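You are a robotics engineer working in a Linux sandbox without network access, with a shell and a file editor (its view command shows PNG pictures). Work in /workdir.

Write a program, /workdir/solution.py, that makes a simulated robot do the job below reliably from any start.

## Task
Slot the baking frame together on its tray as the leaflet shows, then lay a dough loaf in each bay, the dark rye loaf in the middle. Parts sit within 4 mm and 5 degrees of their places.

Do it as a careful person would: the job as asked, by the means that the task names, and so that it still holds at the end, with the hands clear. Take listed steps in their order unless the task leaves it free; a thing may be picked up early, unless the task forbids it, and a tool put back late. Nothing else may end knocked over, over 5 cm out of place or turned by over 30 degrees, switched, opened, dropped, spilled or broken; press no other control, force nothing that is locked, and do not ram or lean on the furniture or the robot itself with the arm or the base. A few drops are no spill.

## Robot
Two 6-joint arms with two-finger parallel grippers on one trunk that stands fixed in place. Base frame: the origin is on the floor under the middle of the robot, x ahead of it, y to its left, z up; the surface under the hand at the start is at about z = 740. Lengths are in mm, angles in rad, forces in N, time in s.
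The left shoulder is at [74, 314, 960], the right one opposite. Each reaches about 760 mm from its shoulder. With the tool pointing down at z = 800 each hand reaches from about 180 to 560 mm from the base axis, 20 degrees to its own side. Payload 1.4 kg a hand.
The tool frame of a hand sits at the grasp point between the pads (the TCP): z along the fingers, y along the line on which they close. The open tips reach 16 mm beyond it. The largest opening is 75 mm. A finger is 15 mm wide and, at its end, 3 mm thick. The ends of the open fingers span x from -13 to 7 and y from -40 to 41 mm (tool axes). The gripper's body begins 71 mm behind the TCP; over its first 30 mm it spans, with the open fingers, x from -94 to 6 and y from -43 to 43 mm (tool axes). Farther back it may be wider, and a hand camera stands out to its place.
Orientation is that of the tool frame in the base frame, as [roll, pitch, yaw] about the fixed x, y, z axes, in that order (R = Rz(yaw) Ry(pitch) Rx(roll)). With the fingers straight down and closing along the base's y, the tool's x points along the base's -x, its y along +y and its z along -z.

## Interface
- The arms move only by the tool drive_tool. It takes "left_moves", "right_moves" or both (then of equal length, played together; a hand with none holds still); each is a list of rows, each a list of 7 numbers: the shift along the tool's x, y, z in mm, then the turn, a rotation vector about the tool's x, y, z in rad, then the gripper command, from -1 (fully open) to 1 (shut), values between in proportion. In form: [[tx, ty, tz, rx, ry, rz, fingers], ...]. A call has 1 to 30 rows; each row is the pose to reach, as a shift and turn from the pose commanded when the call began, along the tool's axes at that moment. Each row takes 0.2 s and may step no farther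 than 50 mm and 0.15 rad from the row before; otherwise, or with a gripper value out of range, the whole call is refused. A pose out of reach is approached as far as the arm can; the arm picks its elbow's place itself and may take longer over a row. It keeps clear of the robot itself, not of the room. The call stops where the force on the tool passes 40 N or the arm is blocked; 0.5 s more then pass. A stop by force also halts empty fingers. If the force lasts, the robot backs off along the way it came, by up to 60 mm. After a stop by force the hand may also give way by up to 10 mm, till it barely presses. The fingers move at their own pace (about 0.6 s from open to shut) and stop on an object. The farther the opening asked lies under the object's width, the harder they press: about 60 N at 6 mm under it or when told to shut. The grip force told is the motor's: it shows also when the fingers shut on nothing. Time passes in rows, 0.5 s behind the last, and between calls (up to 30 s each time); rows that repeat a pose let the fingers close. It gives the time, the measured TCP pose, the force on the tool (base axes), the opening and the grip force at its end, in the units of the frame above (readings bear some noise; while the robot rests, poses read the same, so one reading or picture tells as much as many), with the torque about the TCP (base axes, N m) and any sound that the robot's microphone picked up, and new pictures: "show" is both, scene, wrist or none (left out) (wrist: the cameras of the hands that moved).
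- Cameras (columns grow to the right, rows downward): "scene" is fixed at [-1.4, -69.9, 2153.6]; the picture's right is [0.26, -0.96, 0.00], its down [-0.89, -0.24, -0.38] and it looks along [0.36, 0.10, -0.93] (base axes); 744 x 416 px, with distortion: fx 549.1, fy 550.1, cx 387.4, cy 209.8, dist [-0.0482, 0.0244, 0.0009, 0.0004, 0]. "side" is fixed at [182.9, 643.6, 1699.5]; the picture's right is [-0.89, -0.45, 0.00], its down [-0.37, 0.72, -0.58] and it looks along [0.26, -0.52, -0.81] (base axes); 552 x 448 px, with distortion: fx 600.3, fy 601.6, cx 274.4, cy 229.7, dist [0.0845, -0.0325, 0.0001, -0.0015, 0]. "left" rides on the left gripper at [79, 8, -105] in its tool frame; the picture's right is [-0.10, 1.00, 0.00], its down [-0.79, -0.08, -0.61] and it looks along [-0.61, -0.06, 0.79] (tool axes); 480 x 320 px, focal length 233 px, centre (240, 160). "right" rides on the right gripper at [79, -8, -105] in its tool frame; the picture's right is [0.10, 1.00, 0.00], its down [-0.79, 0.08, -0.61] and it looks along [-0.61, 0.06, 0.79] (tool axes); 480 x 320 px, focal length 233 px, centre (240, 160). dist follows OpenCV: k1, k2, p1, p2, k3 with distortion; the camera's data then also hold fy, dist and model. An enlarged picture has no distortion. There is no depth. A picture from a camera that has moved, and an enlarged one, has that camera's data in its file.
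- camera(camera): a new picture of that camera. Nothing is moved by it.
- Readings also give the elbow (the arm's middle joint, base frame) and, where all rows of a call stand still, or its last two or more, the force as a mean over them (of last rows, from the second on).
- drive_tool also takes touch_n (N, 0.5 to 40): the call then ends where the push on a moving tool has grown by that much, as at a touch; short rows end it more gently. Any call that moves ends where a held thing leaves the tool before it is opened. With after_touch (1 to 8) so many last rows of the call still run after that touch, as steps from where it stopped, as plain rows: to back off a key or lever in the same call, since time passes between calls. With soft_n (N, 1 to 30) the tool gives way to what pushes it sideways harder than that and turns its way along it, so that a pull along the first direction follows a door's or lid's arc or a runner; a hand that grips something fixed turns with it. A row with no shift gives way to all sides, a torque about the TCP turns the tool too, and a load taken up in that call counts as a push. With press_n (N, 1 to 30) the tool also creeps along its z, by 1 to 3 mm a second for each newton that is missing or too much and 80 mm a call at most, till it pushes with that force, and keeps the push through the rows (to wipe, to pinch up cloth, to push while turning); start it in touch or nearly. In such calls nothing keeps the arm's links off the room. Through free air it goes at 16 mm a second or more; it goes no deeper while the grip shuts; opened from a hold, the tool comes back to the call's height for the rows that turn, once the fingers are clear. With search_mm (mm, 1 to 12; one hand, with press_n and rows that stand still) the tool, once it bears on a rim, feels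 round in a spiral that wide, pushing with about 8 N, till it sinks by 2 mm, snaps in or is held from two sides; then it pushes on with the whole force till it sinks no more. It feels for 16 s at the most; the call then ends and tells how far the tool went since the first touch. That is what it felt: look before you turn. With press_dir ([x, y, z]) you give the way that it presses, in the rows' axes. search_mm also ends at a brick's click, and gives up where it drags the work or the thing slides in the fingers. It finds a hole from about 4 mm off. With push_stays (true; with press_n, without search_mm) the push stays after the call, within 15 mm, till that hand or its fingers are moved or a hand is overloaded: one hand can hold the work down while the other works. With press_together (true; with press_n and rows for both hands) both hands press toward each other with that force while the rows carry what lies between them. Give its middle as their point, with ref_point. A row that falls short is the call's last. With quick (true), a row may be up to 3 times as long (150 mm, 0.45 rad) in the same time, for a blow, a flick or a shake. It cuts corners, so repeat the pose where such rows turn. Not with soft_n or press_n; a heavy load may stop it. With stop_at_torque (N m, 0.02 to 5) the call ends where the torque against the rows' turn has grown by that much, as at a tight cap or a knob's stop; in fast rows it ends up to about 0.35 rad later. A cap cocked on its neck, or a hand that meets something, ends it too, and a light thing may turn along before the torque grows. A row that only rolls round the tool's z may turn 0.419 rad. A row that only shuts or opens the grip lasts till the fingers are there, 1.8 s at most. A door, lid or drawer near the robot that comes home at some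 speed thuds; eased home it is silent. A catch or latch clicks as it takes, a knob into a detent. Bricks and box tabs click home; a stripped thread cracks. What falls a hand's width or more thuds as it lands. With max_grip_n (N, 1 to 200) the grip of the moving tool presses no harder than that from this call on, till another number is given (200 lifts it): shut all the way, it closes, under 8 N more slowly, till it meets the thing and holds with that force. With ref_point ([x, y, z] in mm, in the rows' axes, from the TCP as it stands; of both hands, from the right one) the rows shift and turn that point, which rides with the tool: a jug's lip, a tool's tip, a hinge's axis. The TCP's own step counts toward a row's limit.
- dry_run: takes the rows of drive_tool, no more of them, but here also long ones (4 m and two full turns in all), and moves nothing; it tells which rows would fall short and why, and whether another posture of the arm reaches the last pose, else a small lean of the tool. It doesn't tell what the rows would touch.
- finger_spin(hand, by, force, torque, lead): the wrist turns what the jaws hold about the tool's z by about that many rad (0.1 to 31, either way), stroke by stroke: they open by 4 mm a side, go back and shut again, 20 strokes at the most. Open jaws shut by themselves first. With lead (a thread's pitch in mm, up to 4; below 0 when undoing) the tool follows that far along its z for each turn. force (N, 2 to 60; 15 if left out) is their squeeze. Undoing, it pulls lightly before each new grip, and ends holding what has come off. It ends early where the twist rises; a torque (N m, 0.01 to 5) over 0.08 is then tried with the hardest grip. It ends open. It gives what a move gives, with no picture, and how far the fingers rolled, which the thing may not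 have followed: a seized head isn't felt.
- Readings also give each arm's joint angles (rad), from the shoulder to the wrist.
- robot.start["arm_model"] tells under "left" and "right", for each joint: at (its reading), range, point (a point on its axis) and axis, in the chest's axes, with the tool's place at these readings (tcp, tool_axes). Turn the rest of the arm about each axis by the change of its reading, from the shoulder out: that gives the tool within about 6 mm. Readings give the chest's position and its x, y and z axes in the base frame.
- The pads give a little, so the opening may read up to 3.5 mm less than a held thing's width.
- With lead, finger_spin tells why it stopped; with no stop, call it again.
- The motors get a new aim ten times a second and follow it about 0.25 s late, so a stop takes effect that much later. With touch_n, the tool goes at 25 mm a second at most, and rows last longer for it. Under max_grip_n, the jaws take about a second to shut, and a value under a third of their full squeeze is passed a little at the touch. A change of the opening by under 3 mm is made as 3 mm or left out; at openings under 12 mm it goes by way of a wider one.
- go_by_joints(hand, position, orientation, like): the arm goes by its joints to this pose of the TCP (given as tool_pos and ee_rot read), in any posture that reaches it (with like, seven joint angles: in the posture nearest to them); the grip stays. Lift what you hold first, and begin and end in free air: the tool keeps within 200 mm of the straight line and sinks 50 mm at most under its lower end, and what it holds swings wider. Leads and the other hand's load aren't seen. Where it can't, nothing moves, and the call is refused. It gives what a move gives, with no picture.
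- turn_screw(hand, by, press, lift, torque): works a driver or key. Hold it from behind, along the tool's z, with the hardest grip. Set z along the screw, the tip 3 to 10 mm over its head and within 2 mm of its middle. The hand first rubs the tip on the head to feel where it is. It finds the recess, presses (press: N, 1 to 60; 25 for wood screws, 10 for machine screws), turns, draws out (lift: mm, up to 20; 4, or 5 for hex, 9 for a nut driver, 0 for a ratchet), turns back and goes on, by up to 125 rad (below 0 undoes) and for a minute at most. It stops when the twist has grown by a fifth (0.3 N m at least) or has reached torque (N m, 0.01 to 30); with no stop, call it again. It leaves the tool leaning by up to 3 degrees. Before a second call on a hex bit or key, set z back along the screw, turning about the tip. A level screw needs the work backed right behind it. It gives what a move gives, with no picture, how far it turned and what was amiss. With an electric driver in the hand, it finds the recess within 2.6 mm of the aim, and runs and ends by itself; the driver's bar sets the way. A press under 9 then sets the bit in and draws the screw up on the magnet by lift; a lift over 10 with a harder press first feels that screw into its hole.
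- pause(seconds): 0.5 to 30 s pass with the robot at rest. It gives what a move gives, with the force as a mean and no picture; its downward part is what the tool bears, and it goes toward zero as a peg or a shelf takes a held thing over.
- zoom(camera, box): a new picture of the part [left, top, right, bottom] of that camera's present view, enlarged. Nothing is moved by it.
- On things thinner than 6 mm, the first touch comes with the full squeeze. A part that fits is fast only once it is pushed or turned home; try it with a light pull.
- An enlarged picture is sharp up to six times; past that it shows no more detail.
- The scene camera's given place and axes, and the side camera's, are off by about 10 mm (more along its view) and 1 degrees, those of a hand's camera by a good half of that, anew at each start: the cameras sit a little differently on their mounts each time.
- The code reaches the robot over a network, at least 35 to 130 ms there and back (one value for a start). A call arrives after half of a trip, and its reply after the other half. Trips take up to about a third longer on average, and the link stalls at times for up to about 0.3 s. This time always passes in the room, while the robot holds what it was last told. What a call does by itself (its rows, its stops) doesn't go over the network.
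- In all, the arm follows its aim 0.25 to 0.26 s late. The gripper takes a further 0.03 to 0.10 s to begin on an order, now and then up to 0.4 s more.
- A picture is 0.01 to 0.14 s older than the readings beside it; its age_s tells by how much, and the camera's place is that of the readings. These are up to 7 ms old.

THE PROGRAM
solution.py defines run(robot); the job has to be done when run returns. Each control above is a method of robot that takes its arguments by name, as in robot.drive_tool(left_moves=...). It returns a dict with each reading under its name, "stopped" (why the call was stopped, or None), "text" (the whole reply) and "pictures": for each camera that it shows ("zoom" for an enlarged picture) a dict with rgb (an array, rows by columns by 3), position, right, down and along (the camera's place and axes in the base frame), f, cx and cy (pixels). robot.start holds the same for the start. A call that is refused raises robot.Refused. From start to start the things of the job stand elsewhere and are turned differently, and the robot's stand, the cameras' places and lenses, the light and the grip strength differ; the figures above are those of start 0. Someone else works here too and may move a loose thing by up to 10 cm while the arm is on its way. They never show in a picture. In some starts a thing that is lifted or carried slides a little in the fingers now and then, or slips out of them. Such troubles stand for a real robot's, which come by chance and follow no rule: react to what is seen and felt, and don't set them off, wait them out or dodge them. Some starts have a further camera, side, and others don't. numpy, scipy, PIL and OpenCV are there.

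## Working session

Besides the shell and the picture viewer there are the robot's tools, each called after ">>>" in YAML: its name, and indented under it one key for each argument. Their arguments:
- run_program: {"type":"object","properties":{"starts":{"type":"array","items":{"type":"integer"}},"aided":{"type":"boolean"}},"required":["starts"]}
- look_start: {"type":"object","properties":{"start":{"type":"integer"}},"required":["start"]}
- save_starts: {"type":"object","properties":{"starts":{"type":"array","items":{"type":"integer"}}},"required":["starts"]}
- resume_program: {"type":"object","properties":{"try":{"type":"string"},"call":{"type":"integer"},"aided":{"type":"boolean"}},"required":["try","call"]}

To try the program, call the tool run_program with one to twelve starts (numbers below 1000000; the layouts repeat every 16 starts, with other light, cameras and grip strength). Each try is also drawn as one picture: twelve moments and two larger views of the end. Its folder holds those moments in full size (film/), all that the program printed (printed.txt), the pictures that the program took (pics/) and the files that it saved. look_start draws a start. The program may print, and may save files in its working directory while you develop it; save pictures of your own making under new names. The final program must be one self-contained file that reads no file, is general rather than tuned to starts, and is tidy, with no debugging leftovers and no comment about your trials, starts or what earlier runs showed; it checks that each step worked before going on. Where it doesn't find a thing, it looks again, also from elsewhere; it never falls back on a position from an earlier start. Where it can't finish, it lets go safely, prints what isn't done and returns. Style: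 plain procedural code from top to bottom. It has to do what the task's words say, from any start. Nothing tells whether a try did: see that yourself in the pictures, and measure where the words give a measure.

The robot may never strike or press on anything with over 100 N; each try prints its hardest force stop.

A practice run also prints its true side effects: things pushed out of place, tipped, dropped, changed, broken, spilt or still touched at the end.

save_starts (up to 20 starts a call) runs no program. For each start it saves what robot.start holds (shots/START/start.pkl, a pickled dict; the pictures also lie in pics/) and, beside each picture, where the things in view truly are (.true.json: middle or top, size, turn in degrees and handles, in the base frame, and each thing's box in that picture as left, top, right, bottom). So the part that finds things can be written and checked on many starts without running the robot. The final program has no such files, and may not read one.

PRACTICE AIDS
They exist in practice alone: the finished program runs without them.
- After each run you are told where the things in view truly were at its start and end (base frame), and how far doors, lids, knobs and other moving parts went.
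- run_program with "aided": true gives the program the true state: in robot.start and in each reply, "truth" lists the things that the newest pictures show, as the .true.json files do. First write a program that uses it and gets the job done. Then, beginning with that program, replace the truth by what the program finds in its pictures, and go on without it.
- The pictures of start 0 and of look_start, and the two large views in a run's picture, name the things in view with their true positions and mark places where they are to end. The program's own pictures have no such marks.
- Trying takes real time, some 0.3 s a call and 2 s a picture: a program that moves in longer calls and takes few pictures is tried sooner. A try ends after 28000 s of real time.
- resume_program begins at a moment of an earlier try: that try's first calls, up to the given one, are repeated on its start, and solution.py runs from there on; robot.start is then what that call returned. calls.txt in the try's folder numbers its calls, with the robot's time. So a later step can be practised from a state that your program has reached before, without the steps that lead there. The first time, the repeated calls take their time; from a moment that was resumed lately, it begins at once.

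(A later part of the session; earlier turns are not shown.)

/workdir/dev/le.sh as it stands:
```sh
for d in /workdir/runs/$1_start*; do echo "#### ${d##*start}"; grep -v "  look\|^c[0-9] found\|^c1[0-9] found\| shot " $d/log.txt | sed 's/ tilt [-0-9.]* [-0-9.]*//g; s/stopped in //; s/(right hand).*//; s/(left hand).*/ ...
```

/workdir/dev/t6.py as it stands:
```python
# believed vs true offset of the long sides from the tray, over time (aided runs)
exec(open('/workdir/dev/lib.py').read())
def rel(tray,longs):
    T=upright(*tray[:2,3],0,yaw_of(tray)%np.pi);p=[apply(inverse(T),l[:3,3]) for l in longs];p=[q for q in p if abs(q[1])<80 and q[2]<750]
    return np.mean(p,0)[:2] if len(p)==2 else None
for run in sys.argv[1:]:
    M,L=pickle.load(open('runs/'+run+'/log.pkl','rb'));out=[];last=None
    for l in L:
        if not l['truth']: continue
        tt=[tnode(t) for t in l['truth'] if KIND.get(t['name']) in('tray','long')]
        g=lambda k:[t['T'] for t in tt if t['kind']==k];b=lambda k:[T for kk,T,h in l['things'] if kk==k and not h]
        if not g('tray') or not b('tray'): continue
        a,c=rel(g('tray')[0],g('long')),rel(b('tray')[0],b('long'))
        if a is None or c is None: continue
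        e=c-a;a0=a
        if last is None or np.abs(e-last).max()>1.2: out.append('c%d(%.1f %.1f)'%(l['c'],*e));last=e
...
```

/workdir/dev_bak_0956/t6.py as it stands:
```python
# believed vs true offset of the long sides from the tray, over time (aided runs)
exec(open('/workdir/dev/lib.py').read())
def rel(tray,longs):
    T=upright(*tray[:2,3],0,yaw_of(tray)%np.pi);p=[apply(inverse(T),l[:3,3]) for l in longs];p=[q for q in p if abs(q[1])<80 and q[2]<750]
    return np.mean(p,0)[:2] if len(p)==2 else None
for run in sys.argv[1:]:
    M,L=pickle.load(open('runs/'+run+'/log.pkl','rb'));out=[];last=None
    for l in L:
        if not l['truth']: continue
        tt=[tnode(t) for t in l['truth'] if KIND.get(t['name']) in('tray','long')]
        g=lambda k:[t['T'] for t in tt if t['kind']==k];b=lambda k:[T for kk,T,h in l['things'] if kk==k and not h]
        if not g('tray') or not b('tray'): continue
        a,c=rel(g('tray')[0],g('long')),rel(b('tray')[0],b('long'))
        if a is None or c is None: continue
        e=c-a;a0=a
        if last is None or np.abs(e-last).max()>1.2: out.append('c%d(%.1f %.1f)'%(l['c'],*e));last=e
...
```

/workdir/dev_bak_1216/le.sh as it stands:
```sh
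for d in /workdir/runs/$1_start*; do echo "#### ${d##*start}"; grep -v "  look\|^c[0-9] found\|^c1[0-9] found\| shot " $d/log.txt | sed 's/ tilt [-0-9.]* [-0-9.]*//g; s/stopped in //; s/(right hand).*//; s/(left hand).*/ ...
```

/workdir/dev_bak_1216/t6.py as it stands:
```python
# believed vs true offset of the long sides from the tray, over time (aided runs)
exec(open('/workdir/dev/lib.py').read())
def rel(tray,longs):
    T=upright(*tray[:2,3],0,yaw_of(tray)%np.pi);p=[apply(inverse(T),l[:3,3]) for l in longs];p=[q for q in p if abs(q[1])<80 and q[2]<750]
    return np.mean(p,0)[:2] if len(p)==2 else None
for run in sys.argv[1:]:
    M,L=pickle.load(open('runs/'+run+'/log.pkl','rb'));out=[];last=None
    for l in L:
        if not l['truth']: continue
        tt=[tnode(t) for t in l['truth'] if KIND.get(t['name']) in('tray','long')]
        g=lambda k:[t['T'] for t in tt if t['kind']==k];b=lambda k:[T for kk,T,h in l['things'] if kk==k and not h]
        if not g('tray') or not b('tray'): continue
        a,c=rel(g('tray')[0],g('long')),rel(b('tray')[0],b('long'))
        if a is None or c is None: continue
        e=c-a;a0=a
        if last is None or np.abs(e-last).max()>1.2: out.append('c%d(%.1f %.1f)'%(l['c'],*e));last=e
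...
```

```bash
cd /workdir && ls && ls runs | tail -15 && cat dev/build.sh && wc -l dev/p?.py && sh dev/le.sh 041 "DROP\|SEARCH\|FAILED" | head -40
```

```text
dev
dev_bak_0956
dev_bak_1216
dev_bak_ctx5
pics
runs
shots
solution.py
solution_025.py
solution_032.py
start0
v
040_start172
040_start194
040_start204
041_start176
041_start177
041_start179
041_start182
041_start184
041_start185
041_start187
041_start189
041_start190
041_start191
041_start210
041_start220
cd /workdir; if [ "$1" = final ]; then cat dev/p[0-9].py | grep -v '#DEV' > solution.py; else cat dev/p[0-9].py dev/dbg.py > solution.py; fi; [ "$1" = exp ] && cat dev/exp.py >> solution.py; python -c "import solution" && wc -l solution.py
   219 dev/p1.py
   248 dev/p2.py
   181 dev/p3.py
   261 dev/p4.py
   480 dev/p5.py
   256 dev/p6.py
   699 dev/p7.py
    12 dev/pc.py
  2356 total
#### 176
== 35 long -63.5 L7(u-20 t-24 l-18);gm 1.0;ease out [-6.    0.0 -0.  ];STOPPED row 8 ;DROPPED width 0.0;SEARCH;found long 0.8 0.8 (523.0 3.7 744.0) y86.0;examined long 669/695 (521.5 4.5 744.4) y86.0
#### 177
#### 179
== 136 cross -44.0 R3(u20 t32);gm 8.2;SEARCH
#### 182
#### 184
== 281 detour R11(u11 t45) (300.0 280.0 740.0) y90.0;gm 1.8;skim inf;in hand [1.1 -0.7 -2.0 | 0.0 0.2 -3.0] w44.2;PUT FAILED;set aside 4.8 (450.0 -170.0 740.0) y0.0;skim inf;in hand [-0.2 -0.3 -1.5 | 0.0 0.4 -0.0] w44.2;SEARCH
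#### 185
== 34 long -63.5 R17(u20 t45 l-36);SEARCH
#### 187
== 128 cross -44.0 L1(u5 t16);gm 1.5;in hand [0.1 0.1 -1.3 | -0.1 -0.4 -0.1] w11.6;z806 miss 1.7 [0.3 1.4 1.9 | -0.0 -0.1 -0.1];stray tray 42/73 -> 44/73 [0.2 -0.5 0.0 | -0.0 0.0 -0.2];PUT FAILED;in hand [-0.0 0.1 -0.3 | -0.0 -0.0 -0.2] w11.6;z805 miss 1.4 [0.8 -0.8 0.7 | 0.0 -0.1 -0.1];z778 miss 1.
#### 189
== 165 cross 44.0 L0(u20 t-8);gm 1.9;in hand [-0.3 0.2 1.3 | -0.1 -0.4 0.2] w11.6;z805 miss 0.4 [-0.0 -0.3 0.0 | -0.1 0.2 0.0];PUT FAILED;in hand [-0.5 0.0 2.4 | -0.2 0.3 0.2] w11.6;z804 miss 1.9 [1.2 0.5 -0.2 | -0.1 0.0 -0.4];z804 miss 1.5 [0.9 0.3 -0.4 | -0.2 0.0 -0.3];z779 miss 1.3 [1.0 0.3 1.8 |
== 275 rye 0.0 R1(u-0 t-16);gm 1.1;in hand [2.5 0.2 8.4 | -0.0 6.7 -0.2] w45.2;z804 miss 1.7 [-0.2 -1.8 -0.3 | -0.9 0.0 -0.1];PUT FAILED;in hand [1.7 0.1 9.2 | 0.0 4.5 0.5] w45.2;z805 miss 1.2 [-0.2 1.0 -0.8 | -0.0 0.0 0.2];z773 miss 3.1 [1.9 -0.5 8.0 | 0.2 -0.7 0.1];z776 miss 4.5 [2.9 -0.2 11.4 | 0
== 354 rye 0.0 R7(u-0 t-16);gm 1.1;in hand [1.0 -0.1 3.8 | 0.0 5.4 -0.6] w43.2;z800 miss 1.5 [0.3 -0.1 0.5 | 1.5 1.0 0.5];z770 miss 5.0 [3.9 1.2 10.0 | 0.4 -2.0 0.1];PUT FAILED;in hand [1.7 -0.1 4.4 | 0.0 7.5 -0.3] w43.2;z798 miss 1.1 [-0.8 -0.1 -2.5 | 0.3 0.3 0.5];PUT FAILED;in hand [6.0 -0.0 9.5 |
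== 420 rye 0.0 R16(u-0 t-16);gm 1.5;in hand [5.1 -0.2 4.5 | 0.0 4.1 -0.6] w43.2;z799 miss 1.0 [-0.5 0.7 -2.1 | 1.3 0.4 0.1];z772 miss 5.1 [3.7 -1.2 11.1 | 1.1 -2.7 0.0];PUT FAILED;in hand [7.3 -0.2 6.4 | 0.0 8.6 -0.5] w43.2;z802 miss 2.3 [-1.8 1.3 -2.1 | 1.0 0.4 0.4];z802 miss 1.1 [-1.0 0.3 -1.5 | 0
#### 190
#### 191
== 154 cross -44.0 L3(u20 t32);gm 1.9;in hand [-0.1 0.1 -1.6 | -0.0 -0.4 0.2] w11.4;z804 miss 1.9 [1.5 0.8 -0.9 | -0.0 0.1 -0.0];z804 miss 1.8 [1.3 0.6 -0.6 | -0.1 0.2 -0.1];z805 miss 0.8 [0.2 -0.0 0.1 | -0.2 0.4 -0.0];z779 miss 1.4 [-1.2 0.3 1.5 | -0.0 -0.0 0.1];z780 miss 1.0 [0.1 -0.5 2.4 | -0.2 -
#### 210
#### 220
```

```bash
cd /workdir && python dev/t6.py 041_start179 041_start176 041_start177 041_start182 041_start184 041_start185 041_start187 041_start189 041_start190 041_start191 041_start210 041_start220 2>&1 | tail -40
```

```text
179 c100(-0.2 0.1) end(-0.5 0.4) true(0.6 -3.1)
176 c146(0.9 0.6) c203(-0.3 0.0) c706(1.0 0.5) c776(-2.5 0.2) c783(-1.1 0.3) c789(0.3 0.3) c899(2.5 0.2) c911(0.9 -0.9) c934(-0.3 -2.8) c942(0.6 0.3) end(0.8 0.3) true(-1.9 -1.2)
177 c109(1.5 -0.5) c297(0.1 0.3) c399(1.4 -0.0) end(0.4 0.0) true(2.0 -0.4)
182 c128(0.8 -0.5) end(0.1 -0.5) true(-1.0 -0.5)
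184 c113(-0.0 0.2) c491(-0.4 -1.1) end(-0.4 -0.4) true(-0.5 0.5)
185 c155(-0.6 0.1) end(-0.7 -0.7) true(-0.1 0.5)
187 c91(0.4 0.3) c165(-0.4 3.7) c325(-0.0 0.2) end(0.3 0.6) true(-1.0 -0.6)
189 c90(-0.6 -0.2) c160(0.8 -0.2) c202(-0.4 0.3) end(-0.1 -0.3) true(-1.5 -0.4)
190 c107(-0.1 0.2) end(-0.3 0.1) true(-1.1 -0.4)
191 c114(0.5 0.2) c332(-1.0 -0.2) c358(0.5 -0.3) end(-0.0 -0.5) true(-1.1 0.2)
210 c142(0.1 -0.5) end(0.2 -0.2) true(-0.5 -0.5)
220 c121(0.2 -1.2) end(-0.1 -2.3) true(-1.1 0.9)
```

```bash
cd /workdir && cat dev/t6.py; cat dev/p1.py
```

```text
# believed vs true offset of the long sides from the tray, over time (aided runs)
exec(open('/workdir/dev/lib.py').read())
def rel(tray,longs):
    T=upright(*tray[:2,3],0,yaw_of(tray)%np.pi);p=[apply(inverse(T),l[:3,3]) for l in longs];p=[q for q in p if abs(q[1])<80 and q[2]<750]
    return np.mean(p,0)[:2] if len(p)==2 else None
for run in sys.argv[1:]:
    M,L=pickle.load(open('runs/'+run+'/log.pkl','rb'));out=[];last=None
    for l in L:
        if not l['truth']: continue
        tt=[tnode(t) for t in l['truth'] if KIND.get(t['name']) in('tray','long')]
        g=lambda k:[t['T'] for t in tt if t['kind']==k];b=lambda k:[T for kk,T,h in l['things'] if kk==k and not h]
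        if not g('tray') or not b('tray'): continue
        a,c=rel(g('tray')[0],g('long')),rel(b('tray')[0],b('long'))
        if a is None or c is None: continue
        e=c-a;a0=a
        if last is None or np.abs(e-last).max()>1.2: out.append('c%d(%.1f %.1f)'%(l['c'],*e));last=e
    print(run[9:],' '.join(out[:22]),'end(%.1f %.1f) true(%.1f %.1f)'%(*e,*a0))
"""Slots the baking frame together on its tray and lays a loaf in each bay.

Edge models of the tray, the boards, the loaves and the fingers are fitted to the pictures. That tells
where the things are, where each hand truly is, and how a part lies in the fingers. Units: mm and rad.
"""
import itertools

import cv2
import numpy as np
from scipy.spatial import Delaunay, KDTree
from scipy.spatial.transform import Rotation

SIDE = {"left": 1, "right": -1}
DEG = np.pi / 180
UP = np.array([0.0, 0.0, 1.0])
TABLE = 740.0
WORK_MIDDLE = np.array([440.0, 0.0, TABLE])
TRAY_SIZE = (334.0, 197.0, 16.0)
TRAY_FLOOR = 4.0
LOAF_SIZE = (98.3, 52.4, 37.8)
PLANK_SIZE = (280.0, 170.0, 12.0)
THICK, HEIGHT = 12.0, 55.0
FRAME_TOP = TABLE + TRAY_FLOOR + HEIGHT
LENGTH = {"long": 312.0, "cross": 175.0}
SLOTS = {"long": (-132.0, -44.0, 44.0, 132.0), "cross": (-63.5, 63.5)}
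SLOT_WIDTH, SLOT_DEPTH, LEAD_WIDTH, LEAD_DEPTH = 13.0, 28.0, 2.5, 5.0
LOAVES = ("rye", "white")
WEIGHT = {"long": 1.15, "cross": 0.65, "rye": 1.2, "white": 1.2}
OPEN = 75.0


# ---------------------------------------------------------------- frames

def turn(vector):
    return cv2.Rodrigues(np.asarray(vector, float))[0]


def turn_vector(R):
    return Rotation.from_matrix(R).as_rotvec()


def frame(place=(0, 0, 0), R=np.eye(3)):
    T = np.eye(4)
    T[:3, :3], T[:3, 3] = R, place
    return T


def upright(x, y, z, yaw):
    return frame((x, y, z), turn(UP * yaw))


def inverse(T):
    return frame(-T[:3, :3].T @ T[:3, 3], T[:3, :3].T)


def apply(T, points):
    return np.asarray(points, float) @ T[:3, :3].T + T[:3, 3]


def nudge(T, step):
    """T after a shift and a turn along its own axes."""
    return T @ frame(step[:3], turn(step[3:]))


def step_between(A, B):
    D = inverse(A) @ B
    return np.r_[D[:3, 3], turn_vector(D[:3, :3])]


def yaw_of(T):
    return np.arctan2(T[1, 0], T[0, 0])


def unit(v):
    return v / np.maximum(np.linalg.norm(v, axis=-1, keepdims=True), 1e-9)


def spread(shift, angle):
    """Covariance of a pose from its deviations in mm and degrees, one for all axes or one each."""
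    return np.diag(np.r_[np.ones(3) * shift, np.ones(3) * angle * DEG] ** 2)


def node(T, cov, parent=None, **more):
    """A pose that pictures can correct: a thing, a camera or a hand. T is relative to the parent."""
    return dict(T=T, cov=cov, parent=parent, **more)


def lineage(n):
    return [] if n is None else [n] + lineage(n["parent"])


def placed(n):
    return n["T"] if n["parent"] is None else placed(n["parent"]) @ n["T"]


# ---------------------------------------------------------------- shapes

def box(xs, ys, zs):
    return np.array(list(itertools.product(xs, ys, zs)), float)


def faces_of(blocks):
    """The six outward planes (normal, offset) of each eight-cornered block."""
    blocks = np.asarray(blocks, float).reshape(-1, 8, 3)
    quads = blocks[:, [[0, 1, 3, 2], [4, 5, 7, 6], [0, 1, 5, 4], [2, 3, 7, 6], [0, 2, 6, 4], [1, 3, 7, 5]]]
    normals = unit(np.cross(quads[:, :, 2] - quads[:, :, 0], quads[:, :, 3] - quads[:, :, 1]))
    normals *= np.sign(np.sum(normals * (quads.mean(2) - blocks.mean(1)[:, None]), 2))[..., None]
    return normals, np.einsum("bfk,bck->bfc", normals, blocks).max(2)


def edge_samples(edges, spacing=3.0):
    """Rows of (point, direction, the normals of both faces) along the edges (start, end, normal, normal)."""
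    rows = []
    for a, b, first, second in np.array(edges, float):
        count = max(1, round(np.linalg.norm(b - a) / spacing) - 1)
        rows += [(a + (b - a) * (k + 1) / (count + 1), unit(b - a), first, second) for k in range(count)]
    return np.array(rows)


def board_shape(kind):
    """A standing board along x, with its origin under its middle; a cross board has its slots below."""
    half, w, t = LENGTH[kind] / 2, SLOT_WIDTH / 2, THICK / 2
    outline = [(half, 0), (-half, 0), (-half, HEIGHT)]
    for x in SLOTS[kind]:
        flank = [(w + LEAD_WIDTH, HEIGHT), (w, HEIGHT - LEAD_DEPTH), (w, HEIGHT - SLOT_DEPTH)]
        outline += [(x - a, z) for a, z in flank] + [(x + a, z) for a, z in flank[::-1]]
    outline = np.array([(x, 0, z) for x, z in outline + [(half, HEIGHT)]], float)
    cuts = [-half] + [x + s * w for x in SLOTS[kind] for s in (-1, 1)] + [half]
    blocks = np.array([box((-half, half), (-t, t), (0, HEIGHT - SLOT_DEPTH))]
                      + [box(xs, (-t, t), (HEIGHT - SLOT_DEPTH, HEIGHT)) for xs in zip(cuts[::2], cuts[1::2])])
    if kind == "cross":
        outline, blocks = outline[::-1] * (1, 1, -1) + UP * HEIGHT, blocks * (1, 1, -1) + UP * HEIGHT
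    side = np.array([0.0, 1.0, 0.0])
    following = np.roll(outline, -1, 0)
    normals = unit(np.cross(following - outline, side))
    edges = []
    for a, b, normal, before in zip(outline, following, normals, np.roll(normals, 1, 0)):
        edges += [(a + s * t * side, b + s * t * side, normal, s * side) for s in (-1, 1)]
        if before @ (b - a) < 0:
            edges.append((a - t * side, a + t * side, normal, before))
    return dict(edges=edge_samples(edges), blocks=blocks, colour="wood", size=np.array([2 * half, THICK, HEIGHT]))


def tray_shape():
    """The dark tray. Up to half of its outline may be lost in shadows."""
    a, b, h = TRAY_SIZE[0] / 2, TRAY_SIZE[1] / 2, TRAY_SIZE[2]
    arc = np.linspace(0, np.pi / 2, 4)
    hull = [(sx * (a - 8 + r * np.cos(t)), sy * (b - 8 + r * np.sin(t)), z) for sx in (-1, 1) for sy in (-1, 1)
            for t in arc for r, z in ((0.5, 0), (4.2, 1), (7, 3.8), (8, 7.5), (8, h - 1.5), (7, h))]
    mouth = [(x - 2 * np.sign(x), y - 2 * np.sign(y), z) for x, y, z in hull if z == h]
    blocks = [box((3 - a, a - 3), (3 - b, b - 3), (2, TRAY_FLOOR - 1))]
    for s in (-1, 1):
        blocks += [box((s * (a - 4), s * (a - 2)), (4 - b, b - 4), (3, h)),
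                   box((4 - a, a - 4), (s * (b - 4), s * (b - 2)), (3, h))]
    return dict(hull=np.array(hull), mouth=np.array(mouth), blocks=np.array(blocks), colour="tray",
                size=np.array(TRAY_SIZE), trust=0.6, rough=0.7, showing=0.5)


def plank_shape():
    """The floured board on and round which the loaves wait."""
    a, b, h = PLANK_SIZE
    hull = box((-a / 2, a / 2), (-b / 2, b / 2), (0, h))
    return dict(hull=hull, blocks=np.zeros((0, 8, 3)), colour="plank", size=np.array(PLANK_SIZE), rough=3)


def loaf_shape(colour, p=2.5, q=2.3, belly=14.8):
    """A rounded loaf along x, with its origin under its middle; it is widest at the height of its belly."""
    around, up = np.meshgrid(np.arange(48) * np.pi / 24, np.linspace(-1.4, 1.4, 21))
    rays = np.stack([np.cos(around) * np.cos(up), np.sin(around) * np.cos(up), np.sin(up)], -1).reshape(-1, 3)
    x, y, z = abs(rays.T)
    x, y, z = rays.T / ((x ** p + y ** p) ** (q / p) + z ** q) ** (1 / q)
    length, width, height = LOAF_SIZE
    hull = np.stack([x * length / 2, y * width / 2, np.maximum(belly + z * np.where(z > 0, height - belly, 20), 0)], 1)
    core = box((-34, 34), (-17, 17), (7, 29))
    return dict(hull=hull, blocks=core[None], colour=colour, size=np.array(LOAF_SIZE), trust=0.35, rough=1.3)


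def outline_samples(line, eye, spacing=3.0):
    """Edge samples along a line that shows as an outline from the eye, with the thing on its left."""
    travel = np.r_[0, np.cumsum(np.linalg.norm(np.cross(np.diff(line, axis=0), unit(eye - line[1:])), axis=1))]
    stops = np.arange(spacing / 2, travel[-1] - 1, spacing)
    points, before, after = (np.stack([np.interp(stops + d, travel, c) for c in line.T], 1) for d in (0, -1, 1))
    sight = unit(eye - points)
    outward = unit(np.cross(after - before, sight))
    return np.stack([points, np.cross(sight, outward), unit(outward + sight), unit(outward - sight)], 1)


def hull_outline(hull, eye):
    back = unit(eye - np.clip(eye, hull.min(0), hull.max(0)) + 1e-6)
    right = np.linalg.svd(back[None])[2][1]
    flat = (hull - eye) @ np.array([right, np.cross(back, right)]).T / np.maximum((eye - hull) @ back, 1)[:, None]
    rim = cv2.convexHull((1000 * flat).astype(np.float32), returnPoints=False)[:, 0]
    return outline_samples(hull[np.r_[rim, rim[0]]], eye)


def finger_shape(side, camera_side):
    """The finger on one side of the tool's y, in the tool's axes from its pad. The camera's side carries a rack."""
    line = [(-43, 0.2, -36.1), (-8.3, 0.1, 15), (4.6, 0, 15.7), (5.7, 2.5, 15.4), (5.7, 7.4, -11.7), (6, 13.7, -27.3),
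            (6.2, 23, -50)]
    if side == camera_side:
        line += [(3.8, 24.6, -57.3), (3.6, 24.9, -68.8), (-7.8, 25.4, -68.5)]
    else:
        line += [(7.1, 24.7, -61.8), (-13.9, 24.3, -62.1)]
    edges = outline_samples((np.array(line) * (1, side, 1))[::-side], np.array([79.0, -30.0 * side, -105.0]), 2.0)
    return dict(edges=edges, blocks=np.zeros((0, 8, 3)), colour="dark")


def gripper_blocks(width):
    """Nine blocks that enclose the fingers and the palm, and one for the motor, in the tool's axes."""
    sections = [(16, -8, 2.5), (-12, -27, 7.5), (-27, -37, 14), (-50, -55, 23), (-71, -92, 26)]
    fingers = [[(6 if front else back, side * (width / 2 + thick * outer), z)
                for front in (0, 1) for outer in (0, 1) for z, back, thick in pair]
               for side in (-1, 1) for pair in zip(sections, sections[1:])]
    return np.array(fingers + [box((-94, 7), (-48, 48), (-101, -63)), box((-80, -8), (-36, 36), (-200, -101))])


SHAPES = {"long": board_shape("long"), "cross": board_shape("cross"), "tray": tray_shape(), "plank": plank_shape(),
          "white": loaf_shape("white"), "rye": loaf_shape("rye")}
HAND_CAMERA = box((62, 96), (-24, 24), (-124, -90))
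```

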